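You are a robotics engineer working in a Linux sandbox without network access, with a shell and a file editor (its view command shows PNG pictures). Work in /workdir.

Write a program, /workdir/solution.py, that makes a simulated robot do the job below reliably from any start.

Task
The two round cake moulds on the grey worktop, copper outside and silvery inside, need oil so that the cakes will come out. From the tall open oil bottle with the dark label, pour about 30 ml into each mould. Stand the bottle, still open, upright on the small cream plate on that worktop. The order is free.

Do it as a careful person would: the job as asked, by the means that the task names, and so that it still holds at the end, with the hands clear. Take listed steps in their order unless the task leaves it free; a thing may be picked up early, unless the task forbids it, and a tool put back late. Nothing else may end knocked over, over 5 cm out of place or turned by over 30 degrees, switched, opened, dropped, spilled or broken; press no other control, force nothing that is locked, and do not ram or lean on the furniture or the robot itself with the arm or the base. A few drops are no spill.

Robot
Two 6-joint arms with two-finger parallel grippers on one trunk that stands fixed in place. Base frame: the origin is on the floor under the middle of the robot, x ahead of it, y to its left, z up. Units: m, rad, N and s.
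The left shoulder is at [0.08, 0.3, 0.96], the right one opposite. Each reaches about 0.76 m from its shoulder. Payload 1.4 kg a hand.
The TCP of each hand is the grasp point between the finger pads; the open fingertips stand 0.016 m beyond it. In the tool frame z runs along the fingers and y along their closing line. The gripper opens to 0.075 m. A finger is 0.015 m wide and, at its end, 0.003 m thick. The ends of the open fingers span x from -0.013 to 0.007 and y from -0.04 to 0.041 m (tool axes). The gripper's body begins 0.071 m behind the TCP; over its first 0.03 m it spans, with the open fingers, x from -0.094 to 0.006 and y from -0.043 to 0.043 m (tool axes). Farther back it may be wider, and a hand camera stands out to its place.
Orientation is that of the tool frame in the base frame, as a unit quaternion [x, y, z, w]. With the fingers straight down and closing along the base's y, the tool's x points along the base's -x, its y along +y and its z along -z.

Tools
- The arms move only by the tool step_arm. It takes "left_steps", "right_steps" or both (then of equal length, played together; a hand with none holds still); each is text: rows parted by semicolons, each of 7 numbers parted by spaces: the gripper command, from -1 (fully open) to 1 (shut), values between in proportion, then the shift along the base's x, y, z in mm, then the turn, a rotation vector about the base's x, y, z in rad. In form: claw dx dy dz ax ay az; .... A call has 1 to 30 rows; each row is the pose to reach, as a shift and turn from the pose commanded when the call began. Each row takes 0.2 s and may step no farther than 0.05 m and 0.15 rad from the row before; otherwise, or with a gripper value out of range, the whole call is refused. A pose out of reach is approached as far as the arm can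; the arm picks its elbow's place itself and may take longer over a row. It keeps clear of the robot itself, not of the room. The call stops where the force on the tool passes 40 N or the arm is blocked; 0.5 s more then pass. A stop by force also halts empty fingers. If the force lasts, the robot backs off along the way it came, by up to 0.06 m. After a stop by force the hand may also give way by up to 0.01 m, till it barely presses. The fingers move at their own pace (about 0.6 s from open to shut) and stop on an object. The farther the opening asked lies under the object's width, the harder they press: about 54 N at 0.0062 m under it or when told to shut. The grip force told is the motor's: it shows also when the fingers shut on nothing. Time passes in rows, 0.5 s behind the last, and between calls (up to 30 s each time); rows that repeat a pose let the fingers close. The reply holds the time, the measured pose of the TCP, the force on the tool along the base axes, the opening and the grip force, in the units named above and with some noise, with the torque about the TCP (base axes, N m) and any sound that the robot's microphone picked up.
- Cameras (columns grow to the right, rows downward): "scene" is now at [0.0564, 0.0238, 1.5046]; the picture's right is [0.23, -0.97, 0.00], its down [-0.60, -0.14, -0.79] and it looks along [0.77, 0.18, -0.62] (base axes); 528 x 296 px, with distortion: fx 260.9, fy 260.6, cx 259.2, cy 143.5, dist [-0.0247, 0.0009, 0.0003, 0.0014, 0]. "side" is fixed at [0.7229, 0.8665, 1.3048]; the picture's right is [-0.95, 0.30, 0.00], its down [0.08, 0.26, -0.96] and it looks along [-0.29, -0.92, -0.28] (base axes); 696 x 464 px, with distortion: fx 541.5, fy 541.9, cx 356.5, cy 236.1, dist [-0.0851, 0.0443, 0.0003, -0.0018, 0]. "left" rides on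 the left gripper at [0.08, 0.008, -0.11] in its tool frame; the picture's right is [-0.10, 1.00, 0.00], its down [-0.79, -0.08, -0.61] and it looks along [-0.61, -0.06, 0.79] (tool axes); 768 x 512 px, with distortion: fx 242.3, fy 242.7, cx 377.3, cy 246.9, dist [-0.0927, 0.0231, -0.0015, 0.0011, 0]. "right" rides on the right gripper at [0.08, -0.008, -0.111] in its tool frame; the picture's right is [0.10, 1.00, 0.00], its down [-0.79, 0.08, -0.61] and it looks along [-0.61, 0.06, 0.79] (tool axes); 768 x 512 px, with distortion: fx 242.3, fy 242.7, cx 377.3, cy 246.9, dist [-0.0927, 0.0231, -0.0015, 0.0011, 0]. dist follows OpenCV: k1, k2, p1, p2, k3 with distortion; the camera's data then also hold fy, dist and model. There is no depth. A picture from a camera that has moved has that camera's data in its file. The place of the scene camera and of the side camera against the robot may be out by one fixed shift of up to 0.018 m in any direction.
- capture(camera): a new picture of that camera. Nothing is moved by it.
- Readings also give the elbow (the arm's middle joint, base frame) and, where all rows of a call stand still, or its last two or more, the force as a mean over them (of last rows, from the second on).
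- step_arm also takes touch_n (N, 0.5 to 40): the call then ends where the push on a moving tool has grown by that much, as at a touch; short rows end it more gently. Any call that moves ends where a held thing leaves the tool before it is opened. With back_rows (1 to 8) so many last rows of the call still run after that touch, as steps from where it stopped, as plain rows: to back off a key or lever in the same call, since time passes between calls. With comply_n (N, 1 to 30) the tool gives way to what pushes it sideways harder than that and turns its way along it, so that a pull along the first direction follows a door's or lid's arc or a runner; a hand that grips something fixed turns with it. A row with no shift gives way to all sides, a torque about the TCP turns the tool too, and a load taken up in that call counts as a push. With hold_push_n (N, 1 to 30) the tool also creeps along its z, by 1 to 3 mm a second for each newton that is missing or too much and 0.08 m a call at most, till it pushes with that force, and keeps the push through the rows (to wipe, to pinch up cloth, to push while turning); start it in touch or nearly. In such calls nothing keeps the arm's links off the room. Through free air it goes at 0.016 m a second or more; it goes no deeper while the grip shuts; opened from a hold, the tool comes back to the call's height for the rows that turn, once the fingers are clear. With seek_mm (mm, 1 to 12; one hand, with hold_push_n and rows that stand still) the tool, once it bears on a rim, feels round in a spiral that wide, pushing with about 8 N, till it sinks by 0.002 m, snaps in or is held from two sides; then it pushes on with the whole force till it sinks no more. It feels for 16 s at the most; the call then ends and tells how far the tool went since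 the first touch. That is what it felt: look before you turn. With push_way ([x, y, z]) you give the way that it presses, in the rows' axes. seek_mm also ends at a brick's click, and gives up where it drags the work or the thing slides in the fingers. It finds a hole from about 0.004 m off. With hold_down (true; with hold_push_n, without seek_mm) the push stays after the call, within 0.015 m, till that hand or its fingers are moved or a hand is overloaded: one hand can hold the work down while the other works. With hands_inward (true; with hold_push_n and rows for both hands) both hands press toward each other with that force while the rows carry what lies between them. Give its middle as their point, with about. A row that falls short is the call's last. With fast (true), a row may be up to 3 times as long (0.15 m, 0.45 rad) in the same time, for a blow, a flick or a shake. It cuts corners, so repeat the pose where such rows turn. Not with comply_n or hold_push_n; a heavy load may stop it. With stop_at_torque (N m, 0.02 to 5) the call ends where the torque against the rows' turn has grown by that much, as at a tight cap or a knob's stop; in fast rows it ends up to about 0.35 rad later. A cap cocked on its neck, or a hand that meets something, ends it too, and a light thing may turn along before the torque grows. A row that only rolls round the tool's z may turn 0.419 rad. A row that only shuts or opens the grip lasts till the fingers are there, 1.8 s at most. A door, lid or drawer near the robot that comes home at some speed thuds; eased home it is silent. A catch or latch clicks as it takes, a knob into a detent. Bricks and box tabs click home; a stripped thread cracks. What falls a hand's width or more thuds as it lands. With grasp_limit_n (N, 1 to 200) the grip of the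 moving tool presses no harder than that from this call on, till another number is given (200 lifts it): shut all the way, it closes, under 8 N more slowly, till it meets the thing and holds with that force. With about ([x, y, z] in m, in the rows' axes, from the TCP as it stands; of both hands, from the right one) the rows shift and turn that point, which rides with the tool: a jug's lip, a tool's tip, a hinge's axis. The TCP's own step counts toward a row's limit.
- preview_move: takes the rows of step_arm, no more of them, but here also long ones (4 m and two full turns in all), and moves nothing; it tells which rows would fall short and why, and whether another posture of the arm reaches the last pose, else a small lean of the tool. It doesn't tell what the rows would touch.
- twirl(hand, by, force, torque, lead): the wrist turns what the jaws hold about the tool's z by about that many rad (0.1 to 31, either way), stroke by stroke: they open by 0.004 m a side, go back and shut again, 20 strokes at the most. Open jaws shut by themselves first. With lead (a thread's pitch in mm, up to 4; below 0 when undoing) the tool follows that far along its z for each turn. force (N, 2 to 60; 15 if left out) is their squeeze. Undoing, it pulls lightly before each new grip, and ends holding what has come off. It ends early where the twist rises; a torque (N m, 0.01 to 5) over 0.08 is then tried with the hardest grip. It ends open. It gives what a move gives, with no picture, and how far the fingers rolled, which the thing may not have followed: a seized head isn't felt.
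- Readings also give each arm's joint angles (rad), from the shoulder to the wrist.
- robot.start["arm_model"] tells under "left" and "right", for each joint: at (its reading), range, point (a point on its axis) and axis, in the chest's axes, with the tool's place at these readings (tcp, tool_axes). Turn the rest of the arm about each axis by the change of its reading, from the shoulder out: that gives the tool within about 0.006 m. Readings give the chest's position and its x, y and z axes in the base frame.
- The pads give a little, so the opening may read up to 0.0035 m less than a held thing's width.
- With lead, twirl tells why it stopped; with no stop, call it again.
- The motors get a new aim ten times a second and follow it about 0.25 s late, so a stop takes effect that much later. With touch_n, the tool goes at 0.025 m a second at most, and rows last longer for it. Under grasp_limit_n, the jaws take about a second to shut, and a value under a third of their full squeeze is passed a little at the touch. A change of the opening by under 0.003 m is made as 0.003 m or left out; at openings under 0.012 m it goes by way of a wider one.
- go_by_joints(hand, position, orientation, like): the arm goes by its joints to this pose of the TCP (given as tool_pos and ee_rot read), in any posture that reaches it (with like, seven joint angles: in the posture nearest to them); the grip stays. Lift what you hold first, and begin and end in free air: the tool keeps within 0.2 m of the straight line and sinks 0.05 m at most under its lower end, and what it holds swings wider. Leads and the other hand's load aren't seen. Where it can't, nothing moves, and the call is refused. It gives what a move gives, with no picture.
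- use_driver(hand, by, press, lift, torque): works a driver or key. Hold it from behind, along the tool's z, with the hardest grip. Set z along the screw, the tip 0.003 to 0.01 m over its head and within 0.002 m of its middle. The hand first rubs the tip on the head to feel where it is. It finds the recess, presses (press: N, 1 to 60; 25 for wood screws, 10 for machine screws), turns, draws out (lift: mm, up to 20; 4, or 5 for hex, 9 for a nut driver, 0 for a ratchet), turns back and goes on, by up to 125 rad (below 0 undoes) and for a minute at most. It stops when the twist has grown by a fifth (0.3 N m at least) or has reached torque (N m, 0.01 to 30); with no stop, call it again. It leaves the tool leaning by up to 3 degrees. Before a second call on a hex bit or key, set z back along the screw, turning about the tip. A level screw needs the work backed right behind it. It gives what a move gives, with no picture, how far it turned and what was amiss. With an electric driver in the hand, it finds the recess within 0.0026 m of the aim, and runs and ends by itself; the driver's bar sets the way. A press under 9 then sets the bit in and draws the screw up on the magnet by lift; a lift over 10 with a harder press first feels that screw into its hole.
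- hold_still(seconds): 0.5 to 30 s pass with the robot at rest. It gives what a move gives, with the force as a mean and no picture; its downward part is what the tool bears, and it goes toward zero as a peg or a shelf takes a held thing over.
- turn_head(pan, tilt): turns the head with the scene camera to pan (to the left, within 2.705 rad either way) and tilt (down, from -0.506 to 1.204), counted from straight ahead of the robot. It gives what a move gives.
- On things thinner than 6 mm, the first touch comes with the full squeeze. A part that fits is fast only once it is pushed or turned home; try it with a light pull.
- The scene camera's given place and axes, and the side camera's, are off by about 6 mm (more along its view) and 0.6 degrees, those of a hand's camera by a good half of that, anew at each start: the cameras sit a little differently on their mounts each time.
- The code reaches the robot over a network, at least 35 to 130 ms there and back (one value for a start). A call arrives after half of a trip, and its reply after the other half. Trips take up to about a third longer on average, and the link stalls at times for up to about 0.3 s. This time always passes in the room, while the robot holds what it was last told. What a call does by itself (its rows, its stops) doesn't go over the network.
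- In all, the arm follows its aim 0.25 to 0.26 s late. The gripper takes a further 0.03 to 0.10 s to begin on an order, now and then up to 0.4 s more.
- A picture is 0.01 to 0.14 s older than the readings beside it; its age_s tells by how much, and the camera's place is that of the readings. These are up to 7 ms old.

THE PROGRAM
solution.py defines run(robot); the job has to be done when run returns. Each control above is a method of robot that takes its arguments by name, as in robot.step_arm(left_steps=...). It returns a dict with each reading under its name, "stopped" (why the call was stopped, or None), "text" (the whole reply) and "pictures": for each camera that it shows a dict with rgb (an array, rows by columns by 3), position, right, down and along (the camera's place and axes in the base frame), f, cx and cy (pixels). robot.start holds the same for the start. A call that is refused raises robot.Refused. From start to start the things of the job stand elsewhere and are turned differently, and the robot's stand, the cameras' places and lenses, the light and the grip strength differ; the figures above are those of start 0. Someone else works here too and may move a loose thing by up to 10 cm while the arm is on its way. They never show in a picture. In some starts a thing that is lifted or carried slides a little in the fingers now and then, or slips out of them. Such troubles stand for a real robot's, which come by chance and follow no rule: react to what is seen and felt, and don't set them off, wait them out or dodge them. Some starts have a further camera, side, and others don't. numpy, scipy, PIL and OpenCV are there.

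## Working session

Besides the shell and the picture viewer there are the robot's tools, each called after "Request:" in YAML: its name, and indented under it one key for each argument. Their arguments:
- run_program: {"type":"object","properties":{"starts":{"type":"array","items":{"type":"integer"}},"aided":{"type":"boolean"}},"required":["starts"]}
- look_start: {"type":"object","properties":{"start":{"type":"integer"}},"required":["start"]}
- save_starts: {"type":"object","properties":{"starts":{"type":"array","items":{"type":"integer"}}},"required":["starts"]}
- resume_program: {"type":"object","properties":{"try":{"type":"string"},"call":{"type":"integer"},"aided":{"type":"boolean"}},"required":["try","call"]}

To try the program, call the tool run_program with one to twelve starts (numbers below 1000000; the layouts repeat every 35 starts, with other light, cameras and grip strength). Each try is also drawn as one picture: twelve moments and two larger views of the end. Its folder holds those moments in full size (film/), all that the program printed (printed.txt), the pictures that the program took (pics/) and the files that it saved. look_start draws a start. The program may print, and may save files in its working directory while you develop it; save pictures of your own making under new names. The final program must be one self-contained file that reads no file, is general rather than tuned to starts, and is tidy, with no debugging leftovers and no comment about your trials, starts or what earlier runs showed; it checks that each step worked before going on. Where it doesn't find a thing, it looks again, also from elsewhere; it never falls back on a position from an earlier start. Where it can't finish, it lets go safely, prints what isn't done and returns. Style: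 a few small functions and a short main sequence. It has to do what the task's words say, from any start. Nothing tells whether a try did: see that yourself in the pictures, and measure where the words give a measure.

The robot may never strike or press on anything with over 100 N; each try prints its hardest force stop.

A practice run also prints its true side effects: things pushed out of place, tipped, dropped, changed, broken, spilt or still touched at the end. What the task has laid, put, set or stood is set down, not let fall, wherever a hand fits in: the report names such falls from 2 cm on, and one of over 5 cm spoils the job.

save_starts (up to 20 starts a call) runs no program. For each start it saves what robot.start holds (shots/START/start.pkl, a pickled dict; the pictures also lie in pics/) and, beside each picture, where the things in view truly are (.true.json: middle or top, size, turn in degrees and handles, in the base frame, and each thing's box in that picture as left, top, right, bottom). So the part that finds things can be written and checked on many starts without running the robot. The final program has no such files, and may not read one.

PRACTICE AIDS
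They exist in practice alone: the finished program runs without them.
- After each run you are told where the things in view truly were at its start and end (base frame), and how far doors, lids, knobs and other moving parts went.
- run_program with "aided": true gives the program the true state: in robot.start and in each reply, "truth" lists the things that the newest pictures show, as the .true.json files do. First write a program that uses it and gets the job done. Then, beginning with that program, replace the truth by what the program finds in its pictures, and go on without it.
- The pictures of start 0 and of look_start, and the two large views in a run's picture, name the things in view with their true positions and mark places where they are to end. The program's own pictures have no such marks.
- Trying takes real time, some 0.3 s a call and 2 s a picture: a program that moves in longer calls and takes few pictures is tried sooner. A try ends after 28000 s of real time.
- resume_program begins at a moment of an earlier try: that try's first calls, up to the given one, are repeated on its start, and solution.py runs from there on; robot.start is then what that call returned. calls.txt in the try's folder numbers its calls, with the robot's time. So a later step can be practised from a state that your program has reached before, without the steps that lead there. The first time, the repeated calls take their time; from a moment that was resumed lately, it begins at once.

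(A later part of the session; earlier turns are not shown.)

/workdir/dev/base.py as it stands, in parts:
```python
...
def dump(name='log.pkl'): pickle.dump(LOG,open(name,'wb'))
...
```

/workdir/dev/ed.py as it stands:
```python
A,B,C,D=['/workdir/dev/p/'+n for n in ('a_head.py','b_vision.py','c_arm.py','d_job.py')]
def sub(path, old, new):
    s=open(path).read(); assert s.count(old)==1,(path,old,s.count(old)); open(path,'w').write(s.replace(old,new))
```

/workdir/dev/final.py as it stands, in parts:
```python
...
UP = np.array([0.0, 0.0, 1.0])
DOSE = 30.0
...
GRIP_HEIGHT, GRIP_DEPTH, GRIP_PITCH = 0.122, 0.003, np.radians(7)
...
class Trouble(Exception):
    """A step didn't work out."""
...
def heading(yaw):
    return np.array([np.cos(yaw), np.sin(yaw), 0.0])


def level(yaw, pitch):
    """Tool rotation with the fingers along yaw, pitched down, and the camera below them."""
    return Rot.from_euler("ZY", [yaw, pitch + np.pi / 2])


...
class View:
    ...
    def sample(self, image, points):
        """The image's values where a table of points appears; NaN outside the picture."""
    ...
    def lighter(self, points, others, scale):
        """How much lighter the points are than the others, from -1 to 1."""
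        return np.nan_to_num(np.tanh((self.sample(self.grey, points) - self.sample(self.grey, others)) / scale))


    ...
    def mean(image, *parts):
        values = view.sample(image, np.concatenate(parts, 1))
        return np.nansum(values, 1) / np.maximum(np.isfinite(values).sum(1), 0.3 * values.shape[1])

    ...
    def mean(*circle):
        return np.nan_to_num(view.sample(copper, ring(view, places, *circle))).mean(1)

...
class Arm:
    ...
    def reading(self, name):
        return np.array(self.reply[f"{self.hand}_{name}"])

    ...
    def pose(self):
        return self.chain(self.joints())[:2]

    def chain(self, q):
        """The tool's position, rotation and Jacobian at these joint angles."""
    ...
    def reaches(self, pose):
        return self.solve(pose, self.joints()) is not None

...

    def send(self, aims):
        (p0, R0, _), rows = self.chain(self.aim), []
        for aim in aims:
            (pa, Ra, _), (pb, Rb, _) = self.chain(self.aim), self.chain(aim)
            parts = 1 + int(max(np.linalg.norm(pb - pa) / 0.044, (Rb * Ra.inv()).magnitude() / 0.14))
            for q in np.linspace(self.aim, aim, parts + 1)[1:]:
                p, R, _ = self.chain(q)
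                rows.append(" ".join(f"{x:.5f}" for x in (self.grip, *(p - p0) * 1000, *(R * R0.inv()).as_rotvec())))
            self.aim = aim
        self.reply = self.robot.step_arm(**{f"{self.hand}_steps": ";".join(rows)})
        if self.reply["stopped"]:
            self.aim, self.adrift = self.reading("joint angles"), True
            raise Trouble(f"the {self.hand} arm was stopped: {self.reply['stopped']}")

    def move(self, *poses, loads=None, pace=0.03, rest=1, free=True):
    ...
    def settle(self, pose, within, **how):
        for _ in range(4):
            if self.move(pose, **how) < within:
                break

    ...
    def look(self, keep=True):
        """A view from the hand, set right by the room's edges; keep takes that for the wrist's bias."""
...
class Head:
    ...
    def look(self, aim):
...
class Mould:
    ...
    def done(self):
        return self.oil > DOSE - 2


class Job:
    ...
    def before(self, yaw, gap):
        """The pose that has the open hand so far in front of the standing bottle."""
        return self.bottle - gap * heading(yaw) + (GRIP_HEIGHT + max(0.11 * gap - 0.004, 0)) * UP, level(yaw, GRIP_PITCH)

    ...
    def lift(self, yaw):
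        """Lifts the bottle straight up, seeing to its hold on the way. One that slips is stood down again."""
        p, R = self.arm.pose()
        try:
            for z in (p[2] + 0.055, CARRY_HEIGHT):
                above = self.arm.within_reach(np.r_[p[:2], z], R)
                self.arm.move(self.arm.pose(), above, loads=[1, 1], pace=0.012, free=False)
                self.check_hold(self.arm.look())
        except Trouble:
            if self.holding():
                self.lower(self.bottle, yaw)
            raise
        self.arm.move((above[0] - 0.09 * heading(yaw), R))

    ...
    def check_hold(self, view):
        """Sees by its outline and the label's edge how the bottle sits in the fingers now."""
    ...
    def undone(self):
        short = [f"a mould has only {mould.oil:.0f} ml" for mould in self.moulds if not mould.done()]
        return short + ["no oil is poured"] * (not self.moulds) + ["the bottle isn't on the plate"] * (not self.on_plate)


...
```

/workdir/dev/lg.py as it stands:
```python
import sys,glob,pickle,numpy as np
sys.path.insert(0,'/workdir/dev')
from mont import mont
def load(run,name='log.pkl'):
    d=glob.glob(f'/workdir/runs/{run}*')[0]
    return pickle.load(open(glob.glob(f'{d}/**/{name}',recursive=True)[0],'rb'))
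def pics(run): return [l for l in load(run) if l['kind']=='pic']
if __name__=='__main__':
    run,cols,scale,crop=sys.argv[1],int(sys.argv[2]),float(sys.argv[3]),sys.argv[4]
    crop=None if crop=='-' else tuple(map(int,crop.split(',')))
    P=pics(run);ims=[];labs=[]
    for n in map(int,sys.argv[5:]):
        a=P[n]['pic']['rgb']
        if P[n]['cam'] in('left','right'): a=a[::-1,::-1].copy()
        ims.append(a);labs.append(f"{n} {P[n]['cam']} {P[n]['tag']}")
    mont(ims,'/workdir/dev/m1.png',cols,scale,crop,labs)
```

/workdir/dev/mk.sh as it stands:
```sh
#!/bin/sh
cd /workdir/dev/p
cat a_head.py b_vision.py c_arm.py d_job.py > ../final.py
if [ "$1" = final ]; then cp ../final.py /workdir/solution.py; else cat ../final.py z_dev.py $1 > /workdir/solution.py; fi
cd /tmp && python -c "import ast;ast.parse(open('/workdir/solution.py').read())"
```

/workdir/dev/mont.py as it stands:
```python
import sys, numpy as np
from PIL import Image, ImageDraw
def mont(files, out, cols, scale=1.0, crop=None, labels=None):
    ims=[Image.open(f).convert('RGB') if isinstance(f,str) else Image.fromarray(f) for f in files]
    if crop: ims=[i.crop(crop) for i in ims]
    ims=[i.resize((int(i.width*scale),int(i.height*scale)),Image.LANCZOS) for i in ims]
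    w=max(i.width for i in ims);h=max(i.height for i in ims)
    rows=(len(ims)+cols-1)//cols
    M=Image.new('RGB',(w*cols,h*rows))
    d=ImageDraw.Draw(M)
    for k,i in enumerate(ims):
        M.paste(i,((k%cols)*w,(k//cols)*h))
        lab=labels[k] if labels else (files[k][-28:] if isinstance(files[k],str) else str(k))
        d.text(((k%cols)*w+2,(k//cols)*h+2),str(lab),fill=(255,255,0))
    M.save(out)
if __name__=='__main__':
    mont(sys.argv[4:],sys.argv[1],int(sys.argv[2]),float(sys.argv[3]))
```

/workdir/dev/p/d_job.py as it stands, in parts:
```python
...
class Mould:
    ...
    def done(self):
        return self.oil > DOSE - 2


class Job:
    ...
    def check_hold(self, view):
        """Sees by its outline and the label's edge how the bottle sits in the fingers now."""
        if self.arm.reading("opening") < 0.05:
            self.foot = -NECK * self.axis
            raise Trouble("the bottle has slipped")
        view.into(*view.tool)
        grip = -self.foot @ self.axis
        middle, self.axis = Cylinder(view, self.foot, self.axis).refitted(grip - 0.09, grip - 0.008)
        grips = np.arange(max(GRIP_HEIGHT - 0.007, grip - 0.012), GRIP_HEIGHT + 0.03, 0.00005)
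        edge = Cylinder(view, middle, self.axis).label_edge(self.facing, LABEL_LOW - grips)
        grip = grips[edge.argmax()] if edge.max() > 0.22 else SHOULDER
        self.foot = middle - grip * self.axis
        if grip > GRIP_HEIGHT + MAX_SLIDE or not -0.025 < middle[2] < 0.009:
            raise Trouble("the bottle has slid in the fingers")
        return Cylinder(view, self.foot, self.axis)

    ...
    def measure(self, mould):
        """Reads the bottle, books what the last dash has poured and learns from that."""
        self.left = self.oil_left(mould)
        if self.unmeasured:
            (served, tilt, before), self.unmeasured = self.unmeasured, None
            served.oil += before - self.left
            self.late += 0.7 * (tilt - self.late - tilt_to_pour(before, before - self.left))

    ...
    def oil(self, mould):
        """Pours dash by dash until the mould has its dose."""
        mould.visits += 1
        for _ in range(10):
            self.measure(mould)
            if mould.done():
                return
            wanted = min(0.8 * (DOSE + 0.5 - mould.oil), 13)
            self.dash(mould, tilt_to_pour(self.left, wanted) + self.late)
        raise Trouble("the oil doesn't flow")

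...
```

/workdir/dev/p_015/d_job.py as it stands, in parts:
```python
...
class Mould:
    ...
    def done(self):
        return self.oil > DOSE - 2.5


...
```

```bash
cd /workdir; cat > dev/t33.py <<'EOF'
import sys,glob,re,os,pickle,numpy as np
sys.path.insert(0,'/workdir/dev')
from lg import load
np.set_printoptions(precision=2,suppress=True,linewidth=200)
rows=[]
for d in sorted(d for pre in ['015','016','017','018','019','02'] for d in glob.glob(f'/workdir/runs/{pre}*')):
    run=os.path.basename(d); t=open(d+'/trace.txt').read()
    ev=re.findall(r'LEFT (\S+)|c(\d+) DASH aim (\S+) late (\S+)|(TROUBLE)',t)
    if not any(e[1] for e in ev): continue
    L=load(run)
    for a,b,c in zip(ev,ev[1:],ev[2:]):
        if a[0] and b[1] and c[0]:
            n=int(b[1])-1; l2,l1=L[n],L[n-1]
            l0=next(l for l in L[n-2::-1] if l['kind']=='step_arm')
            pic=next(l for l in L[n-2::-1] if l['kind']=='pic' and l['cam']=='right')
            q=[np.degrees(l['r']['right_joint angles']) for l in (l0,l1,l2)]; A=[np.degrees(l['aim']) for l in (l0,l1,l2)]
            rows.append(dict(run=run,n=n+1,left=float(a[0]),tilt=float(b[2]),late=float(b[3]),vol=float(a[0])-float(c[0]),q=np.array(q),A=np.array(A),bias=np.degrees(l2['bias']),t=[l['r']['time_s'] for l in (l0,l1,l2)],
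              tq=np.array([l['r']['right_ft_torque'] for l in (l0,l1,l2)]),pos=np.array([l['r']['right_tool_pos'] for l in (l0,l1,l2)]),rot=np.array([l['r']['right_ee_rot'] for l in (l0,l1,l2)]),steps=l2['kw']['right_steps'],foot=pic.get('foot'),axis=pic.get('axis')))
pickle.dump(rows,open('/workdir/dev/dashes.pkl','wb')); print(len(rows))
EOF
python dev/t33.py; cat > dev/t34.py <<'EOF'
import pickle,numpy as np
np.set_printoptions(precision=2,suppress=True,linewidth=200)
R=pickle.load(open('/workdir/dev/dashes.pkl','rb'))
for r in R:
    if r['run'] in('024_start11','024_start32','023_start2'):
        res=np.sqrt(max(r['vol'],0))-(r['tilt']-100.1+.06*r['left'])/1.07
        print(r['run'],r['n'],'left %.0f tilt %.1f vol %.1f res %.2f'%(r['left'],r['tilt'],r['vol'],res),'q7',r['q'][:,6]-r['q'][0,6],'lag7',(r['A']-r['q'])[:,6],'dq',(r['q'][2]-r['q'][1])[[0,1,3,4,5]],'dt',np.diff(r['t']),'q4 %.0f'%r['q'][0,3])
EOF
python dev/t34.py
```

```text
209
023_start2 37 left 144 tilt 95.3 vol 16.2 res 0.42 q7 [ 0.   -1.83  2.06] lag7 [-1.34 -1.69 -0.59] dq [ 0.11  0.06  0.06  0.17 -0.06] dt [1.4 2.2] q4 125
023_start2 47 left 128 tilt 95.7 vol 11.5 res 0.31 q7 [ 0.   -2.12  2.41] lag7 [-1.35 -1.28 -0.8 ] dq [ 0.    0.11  0.    0.17 -0.29] dt [1.4 2.1] q4 125
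023_start2 57 left 117 tilt 94.3 vol 1.7 res 0.13 q7 [ 0.   -1.38  2.58] lag7 [-1.07 -1.62 -0.57] dq [0.   0.23 0.   0.   0.11] dt [1.4 2.2] q4 124
023_start2 78 left 116 tilt 96.8 vol 14.1 res 0.33 q7 [ 0.   -1.32  2.81] lag7 [-0.96 -1.35 -0.48] dq [0.06 0.   0.   0.92 0.  ] dt [2.6 2.2] q4 94
023_start2 88 left 102 tilt 97.5 vol 16.7 res 0.77 q7 [ 0.   -1.38  2.58] lag7 [-0.91 -1.26 -0.22] dq [ 0.    0.11  0.    0.34 -0.29] dt [1.4 2.2] q4 93
024_start11 44 left 156 tilt 94.6 vol 7.2 res -0.92 q7 [ 0.   -2.12  2.41] lag7 [-1.16 -0.9  -0.43] dq [ 0.    0.    0.11  0.17 -0.23] dt [1.6 2.2] q4 86
024_start11 54 left 149 tilt 95.7 vol 14.8 res -0.41 q7 [ 0.   -0.92  3.27] lag7 [-0.85 -1.24 -0.43] dq [ 0.    0.    0.    0.17 -0.11] dt [1.6 2.4] q4 86
024_start11 64 left 134 tilt 95.4 vol 12.8 res 0.48 q7 [ 0.   -1.49  2.18] lag7 [-0.98 -1.38 -0.05] dq [ 0.    0.17  0.11  0.63 -0.17] dt [1.6 2.3] q4 86
024_start11 113 left 123 tilt 96.4 vol 10.6 res -0.16 q7 [ 0.   -2.01  2.58] lag7 [-0.76 -0.79 -0.38] dq [-0.11  0.    0.4   0.52 -0.29] dt [1.5 2.3] q4 30
024_start11 123 left 112 tilt 97.3 vol 12.7 res -0.10 q7 [ 0.   -1.32  2.52] lag7 [-0.87 -1.19 -0.03] dq [-0.11  0.86 -1.03  0.86 -0.17] dt [1.5 2.3] q4 30
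024_start11 133 left 99 tilt 96.8 vol 0.9 res -1.54 q7 [ 0.   -0.97  2.92] lag7 [-0.91 -1.12 -0.02] dq [ 0.    0.52 -2.29  1.2  -0.17] dt [1.6 2.3] q4 26
024_start11 144 left 98 tilt 97.8 vol 14.9 res 0.51 q7 [ 0.   -1.89  2.41] lag7 [-0.97 -1.28 -0.58] dq [ 0.    0.4   0.29  0.29 -0.29] dt [1.6 2.4] q4 29
024_start32 63 left 153 tilt 94.8 vol 7.7 res -0.84 q7 [ 0.   -1.89  2.81] lag7 [-0.9  -1.02 -0.72] dq [-0.11  0.    0.    0.52 -0.17] dt [1.4 2.3] q4 83
024_start32 73 left 146 tilt 95.8 vol 22.4 res 0.54 q7 [ 0.   -1.32  2.18] lag7 [-0.97 -1.45  0.05] dq [0.   0.11 0.   0.23 0.  ] dt [1.4 2.1] q4 85
024_start32 178 left 123 tilt 96.3 vol 25.1 res 1.61 q7 [ 0.   -2.41  1.66] lag7 [-1.29 -1.21 -0.28] dq [-0.11 -0.11 -0.11 -0.69 -0.29] dt [1.4 2.2] q4 26
024_start32 188 left 98 tilt 95.2 vol 0.0 res -0.89 q7 [ 0.   -2.12  1.95] lag7 [-1.11 -1.1  -0.16] dq [ 0.    0.52 -0.29 -0.11 -0.11] dt [1.4 2.2] q4 29
024_start32 201 left 98 tilt 96.7 vol 6.8 res 0.26 q7 [ 0.   -3.09  0.97] lag7 [-0.68 -0.79  0.14] dq [ 0.    0.17  0.    0.   -0.4 ] dt [1.3 2.2] q4 23
```

```bash
cd /workdir; cat > dev/t35.py <<'EOF'
import pickle,numpy as np
from scipy.spatial.transform import Rotation as Rot
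np.set_printoptions(precision=2,suppress=True,linewidth=200)
R=[r for r in pickle.load(open('/workdir/dev/dashes.pkl','rb')) if r['vol']>2.5 and r['run']>='017']
print(len(R))
y=np.array([np.sqrt(r['vol'])-(r['tilt']-100.1+.06*r['left'])/1.07 for r in R]); runs=np.array([r['run'] for r in R])
def lean(r): return np.degrees(np.arcsin(Rot.from_quat(r['rot'][1]).apply([0,0,1])[2]))
F={'bias7':[r['bias'][6] for r in R],'bias6':[r['bias'][5] for r in R],'bias5':[r['bias'][4] for r in R],'lag7_0':[(r['A']-r['q'])[0,6] for r in R],'lag7_1':[(r['A']-r['q'])[1,6] for r in R],'lag7_2':[(r['A']-r['q'])[2,6] for r in R],
'first':[r['q'][1,6]-r['q'][0,6] for r in R],'back':[r['q'][2,6]-r['q'][1,6] for r in R],'roll2':[-Rot.from_rotvec(np.array(r['steps'].split(';')[0].split(),float)[4:]).magnitude()*57.3 for r in R],'dt':[r['t'][2]-r['t'][1] for r in R],'q4':[r['q'][0,3] for r in R],'left':[r['left'] for r in R],'tilt':[r['tilt']+.06*r['left'] for r in R],
'ay':[np.degrees(r['axis'][1]) for r in R],'az':[np.degrees(r['axis'][2]) for r in R],'grip':[-r['foot']@r['axis']*1e3 for r in R],'lean':[lean(r) for r in R],'dq5':[r['q'][2,4]-r['q'][1,4] for r in R],'dq6':[r['q'][2,5]-r['q'][1,5] for r in R],'dq4':[r['q'][2,3]-r['q'][1,3] for r in R]}
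def dm(v):
    v=np.array(v,float).copy()
    for k in set(runs): v[runs==k]-=v[runs==k].mean()
    return v
print('rms all',y.std(),'within',dm(y).std())
for k,v in F.items():
    v=np.array(v); print('%-7s sd %.2f within-sd %.2f  r_all %.2f  r_within %.2f slope %.2f'%(k,v.std(),dm(v).std(),np.corrcoef(v,y)[0,1],np.corrcoef(dm(v),dm(y))[0,1],dm(v)@dm(y)/(dm(v)@dm(v))))
q4=np.array(F['q4'])
for lo,hi in((0,40),(40,80),(80,140)): m=(q4>lo)&(q4<=hi); print(lo,hi,m.sum(),y[m].mean(),y[m].std(),dm(y)[m].std())
for i in np.argsort(-abs(y))[:12]: print(runs[i],R[i]['n'],'res %.2f vol %.1f'%(y[i],R[i]['vol']),{k:round(float(F[k][i]),2) for k in('lag7_0','lag7_1','lag7_2','first','roll2','back','q4','ay','dt')})
EOF
python dev/t35.py
```

```text
199
rms all 0.4519796171519481 within 0.33759946644618455
bias7   sd 2.77 within-sd 0.36  r_all -0.14  r_within -0.08 slope -0.08
bias6   sd 1.08 within-sd 0.13  r_all 0.05  r_within -0.10 slope -0.28
bias5   sd 1.89 within-sd 0.28  r_all -0.10  r_within -0.11 slope -0.14
lag7_0  sd 0.22 within-sd 0.17  r_all 0.21  r_within 0.19 slope 0.38
lag7_1  sd 0.23 within-sd 0.20  r_all -0.25  r_within -0.33 slope -0.57
lag7_2  sd 0.25 within-sd 0.21  r_all 0.17  r_within 0.16 slope 0.27
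first   sd 0.43 within-sd 0.39  r_all 0.05  r_within 0.17 slope 0.15
back    sd 0.30 within-sd 0.27  r_all -0.33  r_within -0.36 slope -0.45
roll2   sd 0.35 within-sd 0.31  r_all -0.05  r_within -0.17 slope -0.18
dt      sd 0.07 within-sd 0.06  r_all 0.07  r_within -0.01 slope -0.06
q4      sd 31.12 within-sd 24.86  r_all -0.32  r_within -0.23 slope -0.00
left    sd 22.68 within-sd 17.53  r_all -0.31  r_within -0.23 slope -0.00
tilt    sd 0.70 within-sd 0.61  r_all -0.17  r_within 0.06 slope 0.03
ay      sd 0.29 within-sd 0.15  r_all 0.12  r_within -0.19 slope -0.43
az      sd 0.76 within-sd 0.53  r_all -0.18  r_within -0.07 slope -0.05
grip    sd 3.12 within-sd 1.43  r_all -0.08  r_within -0.02 slope -0.00
lean    sd 1.79 within-sd 0.34  r_all -0.03  r_within 0.08 slope 0.08
dq5     sd 0.33 within-sd 0.30  r_all 0.07  r_within 0.09 slope 0.10
dq6     sd 0.12 within-sd 0.10  r_all -0.07  r_within -0.10 slope -0.34
dq4     sd 0.42 within-sd 0.39  r_all -0.07  r_within -0.03 slope -0.02
0 40 32 0.26880418447691007 0.37792905184735076 0.34262070376721293
40 80 28 -0.10484420546058372 0.4558057937073432 0.32955486159912334
80 140 139 -0.15996218669793769 0.42804407679964085 0.32671093396861234
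024_start32 178 res 1.61 vol 25.1 {'lag7_0': -1.29, 'lag7_1': -1.21, 'lag7_2': -0.28, 'first': -2.41, 'roll2': -4.54, 'back': 4.07, 'q4': 26.3, 'ay': -0.53, 'dt': 2.2}
019_start60 32 res -1.22 vol 5.7 {'lag7_0': -1.3, 'lag7_1': -1.33, 'lag7_2': -0.63, 'first': -1.72, 'roll2': -4.74, 'back': 4.3, 'q4': 128.23, 'ay': 0.09, 'dt': 2.2}
021_start1001 55 res -1.20 vol 3.3 {'lag7_0': -1.08, 'lag7_1': -1.2, 'lag7_2': -0.44, 'first': -1.6, 'roll2': -4.88, 'back': 4.24, 'q4': 96.37, 'ay': -0.41, 'dt': 2.2}
020_start1066 32 res -1.12 vol 6.2 {'lag7_0': -1.27, 'lag7_1': -1.05, 'lag7_2': -0.24, 'first': -2.29, 'roll2': -4.78, 'back': 4.18, 'q4': 112.59, 'ay': -0.41, 'dt': 2.2}
020_start1089 56 res 1.07 vol 18.8 {'lag7_0': -1.33, 'lag7_1': -1.53, 'lag7_2': -0.08, 'first': -1.6, 'roll2': -5.14, 'back': 3.55, 'q4': 67.78, 'ay': -0.28, 'dt': 2.3}
018_start42 90 res 1.06 vol 20.9 {'lag7_0': -0.94, 'lag7_1': -1.37, 'lag7_2': -0.27, 'first': -1.83, 'roll2': -3.36, 'back': 3.9, 'q4': 25.5, 'ay': 0.04, 'dt': 2.2}
024_start8 85 res -0.98 vol 9.6 {'lag7_0': -1.33, 'lag7_1': -1.3, 'lag7_2': -0.83, 'first': -1.83, 'roll2': -4.82, 'back': 4.53, 'q4': 69.33, 'ay': -0.66, 'dt': 2.2}
020_start1044 42 res -0.96 vol 7.2 {'lag7_0': -1.2, 'lag7_1': -1.28, 'lag7_2': -0.29, 'first': -1.55, 'roll2': -5.05, 'back': 4.01, 'q4': 128.29, 'ay': -0.24, 'dt': 2.1}
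019_start60 66 res -0.95 vol 11.4 {'lag7_0': -1.02, 'lag7_1': -1.27, 'lag7_2': -0.68, 'first': -0.69, 'roll2': -5.26, 'back': 4.41, 'q4': 94.02, 'ay': -0.37, 'dt': 2.2}
019_start64 32 res -0.94 vol 7.1 {'lag7_0': -1.41, 'lag7_1': -1.21, 'lag7_2': -0.91, 'first': -2.18, 'roll2': -4.56, 'back': 4.7, 'q4': 125.31, 'ay': 0.14, 'dt': 2.2}
024_start11 44 res -0.92 vol 7.2 {'lag7_0': -1.16, 'lag7_1': -0.9, 'lag7_2': -0.43, 'first': -2.12, 'roll2': -4.58, 'back': 4.53, 'q4': 85.71, 'ay': -0.27, 'dt': 2.2}
020_start1001 79 res -0.90 vol 5.8 {'lag7_0': -1.08, 'lag7_1': -1.23, 'lag7_2': -0.59, 'first': -1.55, 'roll2': -5.18, 'back': 4.35, 'q4': 97.52, 'ay': -0.35, 'dt': 2.3}
```

```bash
cd /workdir; cat > dev/t36.py <<'EOF'
import numpy as np,pickle
rng=np.random.default_rng(0);N=40000
def sim(frac,cap,gain,goal,stop,clip=9,first=None):
    rng=np.random.default_rng(1);off=rng.normal(-.05,.3,N);late=np.zeros(N);D=[];K=0;n=np.zeros(N)
    for m in range(2):
        o=off+rng.normal(0,.2,N);oil=np.zeros(N);e0=rng.normal(0,.6,N);seen=np.zeros(N)
        for k in range(10):
            act=seen<=stop;K+=act.mean()
            w=np.minimum(frac*(goal-seen),cap).clip(0);s=np.sqrt(w)+late/1.07+o+.28*rng.standard_t(4,N)
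            oil+=act*s.clip(0)**2;new=oil+rng.normal(0,.6,N)-e0
            g=gain if first is None else np.where(n==0,first,gain)
            late+=act*g*1.07*np.clip(np.sqrt(w)-np.sqrt((new-seen).clip(0)),-clip,clip);seen=np.where(act,new,seen);n+=act
        D.append(oil)
    D=np.array(D);b=abs(D-30).max(0)
    return 'mean %.1f sd %.2f P>4 %.3f P>5 %.3f P>6 %.3f P>7.5 %.4f P>10 %.4f dashes %.2f'%(D.mean(),D.std(),*[(b>x).mean() for x in(4,5,6,7.5,10)],K)
for a in [(.8,13,.7,30.5,28),(.8,13,.45,30.5,28),(.7,13,.45,30.5,28),(.6,13,.45,30.5,28),(.6,12,.4,30.5,27.5),(.7,12,.4,30,27.5),(.65,12,.35,30,27.5),(.6,12,.35,30,27.5),(.6,12,.25,30,27.5),(.5,12,.35,30,27.5),(.6,13,.35,30,27),(.6,11,.35,30,28),(.7,12,.35,30,28),(.6,14,.35,30,28)]: print(a,sim(*a))
EOF
python dev/t36.py
```

```text
(0.8, 13, 0.7, 30.5, 28) mean 30.7 sd 2.70 P>4 0.157 P>5 0.099 P>6 0.063 P>7.5 0.0349 P>10 0.0155 dashes 5.87
(0.8, 13, 0.45, 30.5, 28) mean 30.5 sd 2.51 P>4 0.117 P>5 0.070 P>6 0.044 P>7.5 0.0243 P>10 0.0103 dashes 5.90
(0.7, 13, 0.45, 30.5, 28) mean 30.2 sd 2.37 P>4 0.082 P>5 0.049 P>6 0.032 P>7.5 0.0181 P>10 0.0084 dashes 6.34
(0.6, 13, 0.45, 30.5, 28) mean 29.9 sd 2.23 P>4 0.059 P>5 0.034 P>6 0.022 P>7.5 0.0135 P>10 0.0072 dashes 7.08
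(0.6, 12, 0.4, 30.5, 27.5) mean 29.5 sd 2.26 P>4 0.056 P>5 0.030 P>6 0.020 P>7.5 0.0120 P>10 0.0066 dashes 6.96
(0.7, 12, 0.4, 30, 27.5) mean 29.6 sd 2.33 P>4 0.064 P>5 0.035 P>6 0.024 P>7.5 0.0140 P>10 0.0071 dashes 6.55
(0.65, 12, 0.35, 30, 27.5) mean 29.4 sd 2.23 P>4 0.054 P>5 0.029 P>6 0.020 P>7.5 0.0117 P>10 0.0065 dashes 6.87
(0.6, 12, 0.35, 30, 27.5) mean 29.3 sd 2.17 P>4 0.047 P>5 0.025 P>6 0.017 P>7.5 0.0105 P>10 0.0063 dashes 7.25
(0.6, 12, 0.25, 30, 27.5) mean 29.2 sd 2.14 P>4 0.044 P>5 0.023 P>6 0.015 P>7.5 0.0102 P>10 0.0060 dashes 7.35
(0.5, 12, 0.35, 30, 27.5) mean 29.1 sd 2.06 P>4 0.038 P>5 0.019 P>6 0.014 P>7.5 0.0091 P>10 0.0053 dashes 8.35
(0.6, 13, 0.35, 30, 27) mean 29.0 sd 2.23 P>4 0.064 P>5 0.025 P>6 0.016 P>7.5 0.0098 P>10 0.0060 dashes 6.74
(0.6, 11, 0.35, 30, 28) mean 29.6 sd 2.11 P>4 0.043 P>5 0.026 P>6 0.018 P>7.5 0.0113 P>10 0.0067 dashes 7.91
(0.7, 12, 0.35, 30, 28) mean 29.9 sd 2.23 P>4 0.059 P>5 0.035 P>6 0.025 P>7.5 0.0142 P>10 0.0070 dashes 6.89
(0.6, 14, 0.35, 30, 28) mean 29.6 sd 2.13 P>4 0.045 P>5 0.027 P>6 0.018 P>7.5 0.0111 P>10 0.0066 dashes 7.33
```

```bash
cd /workdir; cat > /tmp/e.py <<'EOF'
exec(open('/workdir/dev/ed.py').read())
sub(D, "wanted = min(0.8 * (DOSE + 0.5 - mould.oil), 13)", "wanted = min(0.65 * (DOSE - mould.oil), 12)")
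sub(D, "self.late += 0.7 * (", "self.late += 0.4 * (")
sub(D, "return self.oil > DOSE - 2\n", "return self.oil > DOSE - 2.5\n")
sub(D, 'if self.arm.reading("opening") < 0.05:', 'if self.arm.reading("opening") < 0.055:')
EOF
python /tmp/e.py; cat runs/01[5-9]*/trace.txt runs/02*/trace.txt | grep "move r 1" | awk '{print int($NF)}' | sort -n | uniq -c | tr '\n' ' '; echo; awk '$1>=280 && $1<=297' runs/024_start32/trace.txt | cut -c1-170;  awk '$1>=312 && $1<=335' runs/024_start32/trace.txt | cut -c1-170; python dev/lg.py 024_start32 3 0.7 - 46 47 48 49 50 51
```

```text
      1 21       7 25       1 37       9 52       3 53       2 56      63 57     105 58     950 59     581 60     334 61 
 280.1 c122 move r 1 0.581 -0.178 1.075 err [ 3.1  0.8 50.2] [ 2.1 -8.3  0.3] dq [-0.1 -1.9 -1.3 -5.4 -0.4 -0.2] lag  3  0.8 op 53.8
 280.1 c123 look pic 43 bias [ 1.6 -1.3 -1.5]  ([0.588, -0.18, 1.064], 0, [0.895, 1.233])
 280.1    label -0.0635 0.29/0.12
 280.1    hold grip 116.5 z -7.6 y -1.3 pitch 2.1 roll 0.6
 282.5 c124 move r 1 0.581 -0.178 1.130 err [ 1.1  0.5 -1.8] [ 0.  -0.4  0.1] dq [-0.   0.2  0.6 -1.2 -0.1 -0.1] lag 53  8.9 op 53.8
 282.5 c125 look pic 44 bias [ 1.8 -1.5 -1.5]  ([0.578, -0.181, 1.067], 8, [0.894, 1.24])
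 282.5    label -0.0642 0.35/0.17
 282.5    hold grip 117.2 z -5.8 y -0.5 pitch 0.8 roll 0.9
 284.8 c126 move r 1 0.492 -0.191 1.130 err [-1.2 -0.7 12.3] [ 0.4 -2.3 -0.1] dq [ 0.1 -0.9  0.1 -1.5  0.2 -0.3] lag 34  6.7 op 53.5
 289.4 c127 move r 1 0.600 0.087 1.130 err [ 1.5  0.7 -3.8] [ 2.4 -0.4 -0.3] dq [-0.1  0.6 -0.3 -0.9  0.4  1.9] lag 33  3.5 op 52.8
 289.4 c128 look pic 45 bias [ 1.8 -1.5 -1.5] [-0.5  0.2 -0.1] ([0.608, 0.045, 1.077], 44, [0.925, 1.228])
 289.4    label -0.0688 0.32/0.17
 289.4    hold grip 121.8 z -3.4 y 0.7 pitch 0.7 roll -0.7
 289.4    oil 264.2 0.04/0.03
 292.8 c129 move r 1 0.600 0.092 1.130 err [ 1.5  1.7 -4.4] [0.3 0.1 0.3] dq [-0.1  0.4 -0.1 -0.1 -0.3  0.6] lag 38  4.0 op 52.8
 292.8 c130 look pic 46 bias [ 1.8 -1.5 -1.5] [-0.6  0.   0. ] ([0.611, 0.056, 1.072], 38, [0.913, 1.231])
 292.8    label -0.0682 0.39/0.17
 292.8    hold grip 121.2 z -3.7 y -0.8 pitch 1.4 roll -2.2
 292.8    oil 260.2 0.05/0.03
 296.3 c131 move r 1 0.595 0.086 1.130 err [-1.1 -1.9 10.5] [ 1.6 -0.8 -0.1] dq [-0.  -0.4 -1.2  0.4  0.1  0.8] lag 24  2.8 op 52.5
 296.3 c132 look pic 47 bias [ 1.8 -1.5 -1.5] [-0.   0.2 -0.2] ([0.6, 0.037, 1.098], 51, [0.959, 1.238])
 296.3    label -0.0690 0.38/0.19
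 296.3    hold grip 122.0 z -3.1 y -0.3 pitch 1.0 roll -2.4
 296.3    oil 134.7 0.06/0.03
 312.0 c140 move r 1 0.587 -0.185 1.200 err [ 0.4 -0.2 -1.4] [-0.2  0.2 -0.3] dq [ 0.1  0.1 -0.   0.1  0.5 -0.1] lag 52  9.3 op 25.4
 312.0 == lower
 313.6 c141 move r 1 0.587 -0.185 1.183 err [-1.3 -0.3  3.9] [-0.1 -0.7  0.5] dq [-0.2 -0.4  0.2 -0.5 -0.6 -0.2] lag 48  8.6 op 25.4
 315.2 c142 move r 1 0.587 -0.185 1.171 err [-0.8 -1.1  1. ] [ 0.1 -0.2  0.1] dq [-0.2 -0.3  0.3 -0.2 -0.2  0.1] lag 51  9.0 op 25.4
 316.8 c143 move r 1 0.587 -0.185 1.159 err [ 0.6 -1.4 10.9] [ 0.1 -1.5 -0.1] dq [-0.2 -0.3 -0.7 -0.6 -0.1 -0.2] lag 41  7.7 op 25.4
 319.3 c144 move r 0 0.588 -0.186 1.170 err [ 1.   0.1 -2.1] [-0.1  0.1  0.1] dq [-0.1  0.2  0.1 -0.2 -0.2 -0.1] lag  6  0.8 op 25.4
 319.3 c145 look pic 51 bias [ 1.6 -1.4 -1.4]  ([0.59, -0.187, 1.065], 2, [0.895, 1.234])
 319.3 == let_go
 326.2 c147 move r 0 0.441 -0.209 1.185 err [ 1.  -0.4 -0.1] [ 0.  -0.2 -0.3] dq [ 0.   0.2  0.1 -0.4  0.3 -0. ] lag  7  1.1 op 74.9
 328.6 c148 move r 0 0.427 -0.197 1.031 err [-0.5  1.2 -0.8] [-0.2  0.4  0. ] dq [ 0.3  0.  -0.2  0.6  0.3  0. ] lag  6  0.5 op 74.9
 328.6 c149 look pic 52 bias [ 1.3 -1.3 -1.6]  ([0.587, -0.183, 1.064], 0, [0.895, 1.233])
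 328.6    standing e [-7.3  0.5] z 0.8977 phi 45 sc 0.71
```

View /workdir/dev/m1.png

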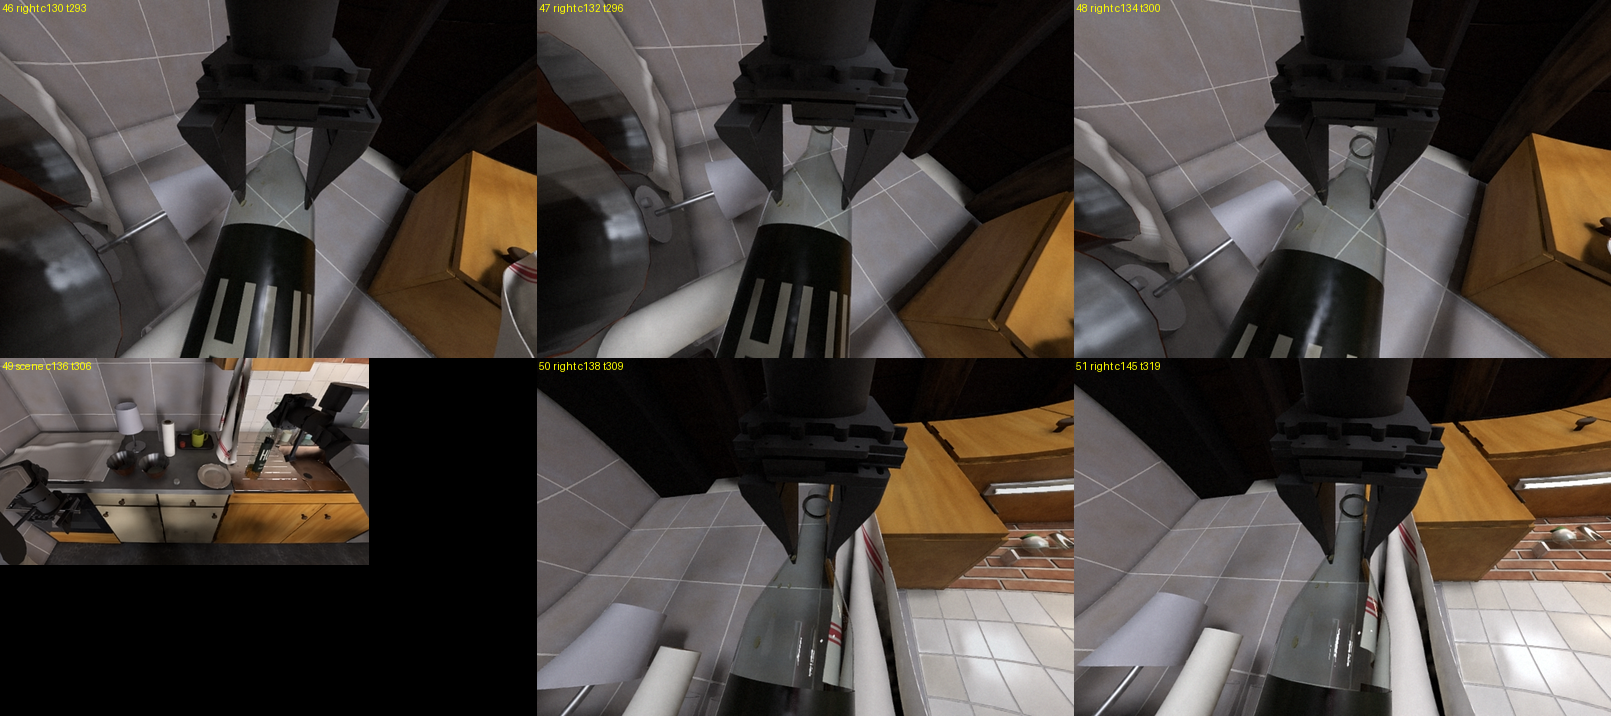

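```bash
cd /workdir; for f in runs/01[5-9]*/trace.txt runs/02*/trace.txt; do grep "move r 1" $f | awk -v f=$f '{v=$NF; if(v<58.3&&v>54){n++; s=s" "v}} END{if(n)print f,n,substr(s,1,120)}'; done; echo; cat runs/02[34]*/trace.txt | grep -A1 "move r 0.*op 7" | grep "move r 1" | sed 's/.*err \[\([^]]*\)\].*/\1/' | awk '{printf "%s ",$3}'
```

```text
runs/016_start10/trace.txt 9  58.2 58.2 58.2 57.7 57.7 57.7 57.7 57.7 57.7
runs/017_start29/trace.txt 21  58.0 58.0 57.7 57.7 57.7 57.7 57.3 57.3 57.3 57.3 57.3 57.3 57.3 57.3 57.3 57.3 57.3 57.3 57.3 57.3 57.3
runs/018_start54/trace.txt 66  57.3 57.3 57.3 57.3 57.3 57.3 57.3 57.3 57.3 57.3 57.3 57.3 57.3 57.3 57.3 57.3 57.7 57.7 57.7 57.7 57.7 57.7 57.7 57.7
runs/020_start1013/trace.txt 12  58.1 58.1 58.1 58.1 58.1 58.1 57.4 57.4 57.4 57.4 57.4 57.4
runs/020_start1075/trace.txt 2  56.7 56.7

-8.8 7.3 2.2 3.9 7. 6.3 7.6 2. 6. -5.7 -7.1 -2.5 -5.1 -5.8 -6.5 5.4 3.5 3.9 1. 5.2 0.5 2. 0.1 -4.3 -2.9 -6. 7.3 19.6 -7.7 41.5 50.2 1.8 -6.9 6.7 -5. 
```

```bash
cd /workdir; cat > /tmp/e.py <<'EOF'
exec(open('/workdir/dev/ed.py').read())
sub(D, '''                self.check_hold(self.arm.look())
        except Trouble:''', '''                if self.arm.pose()[0][2] > z + 0.025:
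                    raise Trouble("the hand has come up without the bottle's weight")
                self.check_hold(self.arm.look())
        except Trouble:''')
EOF
python /tmp/e.py; sh dev/mk.sh; awk 'length>118{print FILENAME": "FNR": "length": "$0}' dev/p/[a-d]_*.py; python -m pyflakes dev/final.py 2>&1 | head
```

```text
dev/p/b_vision.py: 88: 121:         best = shifts[view.lighter(edge + across - shifts[:, None], edge - across - shifts[:, None], 1).mean(1).argmax()]
dev/p/b_vision.py: 124: 119:     amber = np.clip(np.minimum(g - b, 2 * (r - g) + 0.1) / 0.3, 0, 1) * np.clip((1.6 * (g - b) - (r - g)) / 0.15, 0, 1)
dev/p/b_vision.py: 236: 119:         steps = [weight * (self.view.sample(amber, line - gap * across) - self.view.sample(amber, line + gap * across))
dev/p/c_arm.py: 151: 121:     KINDS = {"bottle": (bottle_score, 0.28, 0.28), "mould": (mould_score, 0.6, 0.45), "plate": (plate_score, 0.55, 0.22)}
dev/p/d_job.py: 83: 121:         return self.bottle - gap * heading(yaw) + (GRIP_HEIGHT + max(0.11 * gap - 0.004, 0)) * UP, level(yaw, GRIP_PITCH)
dev/p/d_job.py: 91: 119:         gaps = [gap for gap in np.arange(-GRIP_DEPTH, 0.006, 0.002) if self.arm.reaches(self.before(yaw, gap - 0.002))]
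dev/p/d_job.py: 321: 121:         return short + ["no oil is poured"] * (not self.moulds) + ["the bottle isn't on the plate"] * (not self.on_plate)
python3.13: No module named pyflakes
```

```bash
cd /workdir; cat > dev/t37.py <<'EOF'
import sys,glob,os,collections
sys.path.insert(0,'/workdir/dev')
from lg import load
c=collections.Counter()
for d in sorted(glob.glob('/workdir/runs/02*')):
    for l in load(os.path.basename(d)):
        if l['kind']=='step_arm': c[len(list(l['kw'].values())[0].split(';'))]+=1
print(sorted(c.items())[-10:])
EOF
python dev/t37.py
```

```text
[(12, 71), (13, 133), (14, 117), (15, 64), (16, 37), (17, 8), (19, 3), (20, 9), (23, 2), (24, 11)]
```

```bash
cd /workdir; cat > /tmp/e.py <<'EOF'
exec(open('/workdir/dev/ed.py').read())
sub(C, '''    def send(self, aims):
        (p0, R0, _), rows = self.chain(self.aim), []
        for aim in aims:
            (pa, Ra, _), (pb, Rb, _) = self.chain(self.aim), self.chain(aim)
            parts = 1 + int(max(np.linalg.norm(pb - pa) / 0.044, (Rb * Ra.inv()).magnitude() / 0.14))
            for q in np.linspace(self.aim, aim, parts + 1)[1:]:
                p, R, _ = self.chain(q)
                rows.append(" ".join(f"{x:.5f}" for x in (self.grip, *(p - p0) * 1000, *(R * R0.inv()).as_rotvec())))
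            self.aim = aim
        self.reply = self.robot.step_arm(**{f"{self.hand}_steps": ";".join(rows)})
        if self.reply["stopped"]:
            self.aim, self.adrift = self.reading("joint angles"), True
            raise Trouble(f"the {self.hand} arm was stopped: {self.reply['stopped']}")
''', '''    def play(self, aims):
        """One call, with a row for each aim."""
        p0, R0, _ = self.chain(self.aim)
        rows = [(self.grip, *(p - p0) * 1000, *(R * R0.inv()).as_rotvec()) for p, R, _ in map(self.chain, aims)]
        text = ";".join(" ".join(f"{x:.5f}" for x in row) for row in rows)
        self.reply, self.aim = self.robot.step_arm(**{f"{self.hand}_steps": text}), aims[-1]
        if self.reply["stopped"]:
            self.aim, self.adrift = self.reading("joint angles"), True
            raise Trouble(f"the {self.hand} arm was stopped: {self.reply['stopped']}")

    def send(self, aims):
        """Plays the aims, with more between those that lie farther apart than a row may step."""
        path = [self.aim]
        for aim in aims:
            (pa, Ra, _), (pb, Rb, _) = self.chain(path[-1]), self.chain(aim)
            parts = 1 + int(max(np.linalg.norm(pb - pa) / 0.044, (Rb * Ra.inv()).magnitude() / 0.14))
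            path.extend(np.linspace(path[-1], aim, parts + 1)[1:])
        for first in range(1, len(path), 30):
            self.play(path[first:first + 30])
''')
sub(B, '''        best = shifts[view.lighter(edge + across - shifts[:, None], edge - across - shifts[:, None], 1).mean(1).argmax()]
''', '''        seen = edge - shifts[:, None]
        best = shifts[view.lighter(seen + across, seen - across, 1).mean(1).argmax()]
''')
sub(B, '''    amber = np.clip(np.minimum(g - b, 2 * (r - g) + 0.1) / 0.3, 0, 1) * np.clip((1.6 * (g - b) - (r - g)) / 0.15, 0, 1)
''', '''    amber = np.clip(np.minimum(g - b, 2 * (r - g) + 0.1) / 0.3, 0, 1)
    amber *= np.clip((1.6 * (g - b) - (r - g)) / 0.15, 0, 1)
''')
sub(B, '''        steps = [weight * (self.view.sample(amber, line - gap * across) - self.view.sample(amber, line + gap * across))
                 for gap, weight in ((0.0004, 1), (0.001, 0.5))]
        return np.nan_to_num(steps).sum(0).mean(1)
''', '''        fine, wide = (self.view.sample(amber, line - gap * across) - self.view.sample(amber, line + gap * across)
                      for gap in (0.0004, 0.001))
        return (np.nan_to_num(fine) + 0.5 * np.nan_to_num(wide)).mean(1)
''')
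sub(C, '''    KINDS = {"bottle": (bottle_score, 0.28, 0.28), "mould": (mould_score, 0.6, 0.45), "plate": (plate_score, 0.55, 0.22)}
''', '''    KINDS = {"bottle": (bottle_score, 0.28, 0.28),
             "mould": (mould_score, 0.6, 0.45),
             "plate": (plate_score, 0.55, 0.22)}
''')
sub(D, '''        return self.bottle - gap * heading(yaw) + (GRIP_HEIGHT + max(0.11 * gap - 0.004, 0)) * UP, level(yaw, GRIP_PITCH)
''', '''        height = GRIP_HEIGHT + max(0.11 * gap - 0.004, 0)
        return self.bottle - gap * heading(yaw) + height * UP, level(yaw, GRIP_PITCH)
''')
sub(D, '''        gaps = [gap for gap in np.arange(-GRIP_DEPTH, 0.006, 0.002) if self.arm.reaches(self.before(yaw, gap - 0.002))]
        self.arm.settle(self.before(yaw, min(gaps, default=0.006)), 0.004, pace=0.012)
''', '''        gaps = np.arange(-GRIP_DEPTH, 0.006, 0.002)
        gap = next((gap for gap in gaps if self.arm.reaches(self.before(yaw, gap - 0.002))), 0.006)
        self.arm.settle(self.before(yaw, gap), 0.004, pace=0.012)
''')
sub(D, '''        short = [f"a mould has only {mould.oil:.0f} ml" for mould in self.moulds if not mould.done()]
        return short + ["no oil is poured"] * (not self.moulds) + ["the bottle isn't on the plate"] * (not self.on_plate)
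''', '''        parts = [f"a mould has only {mould.oil:.0f} ml" for mould in self.moulds if not mould.done()]
        if not self.moulds:
            parts.append("no oil is poured")
        if not self.on_plate:
            parts.append("the bottle isn't on the plate")
        return parts
''')
EOF
python /tmp/e.py; sh dev/mk.sh; awk 'length>118' dev/final.py; wc -l dev/final.py
```

```text
880 dev/final.py
```

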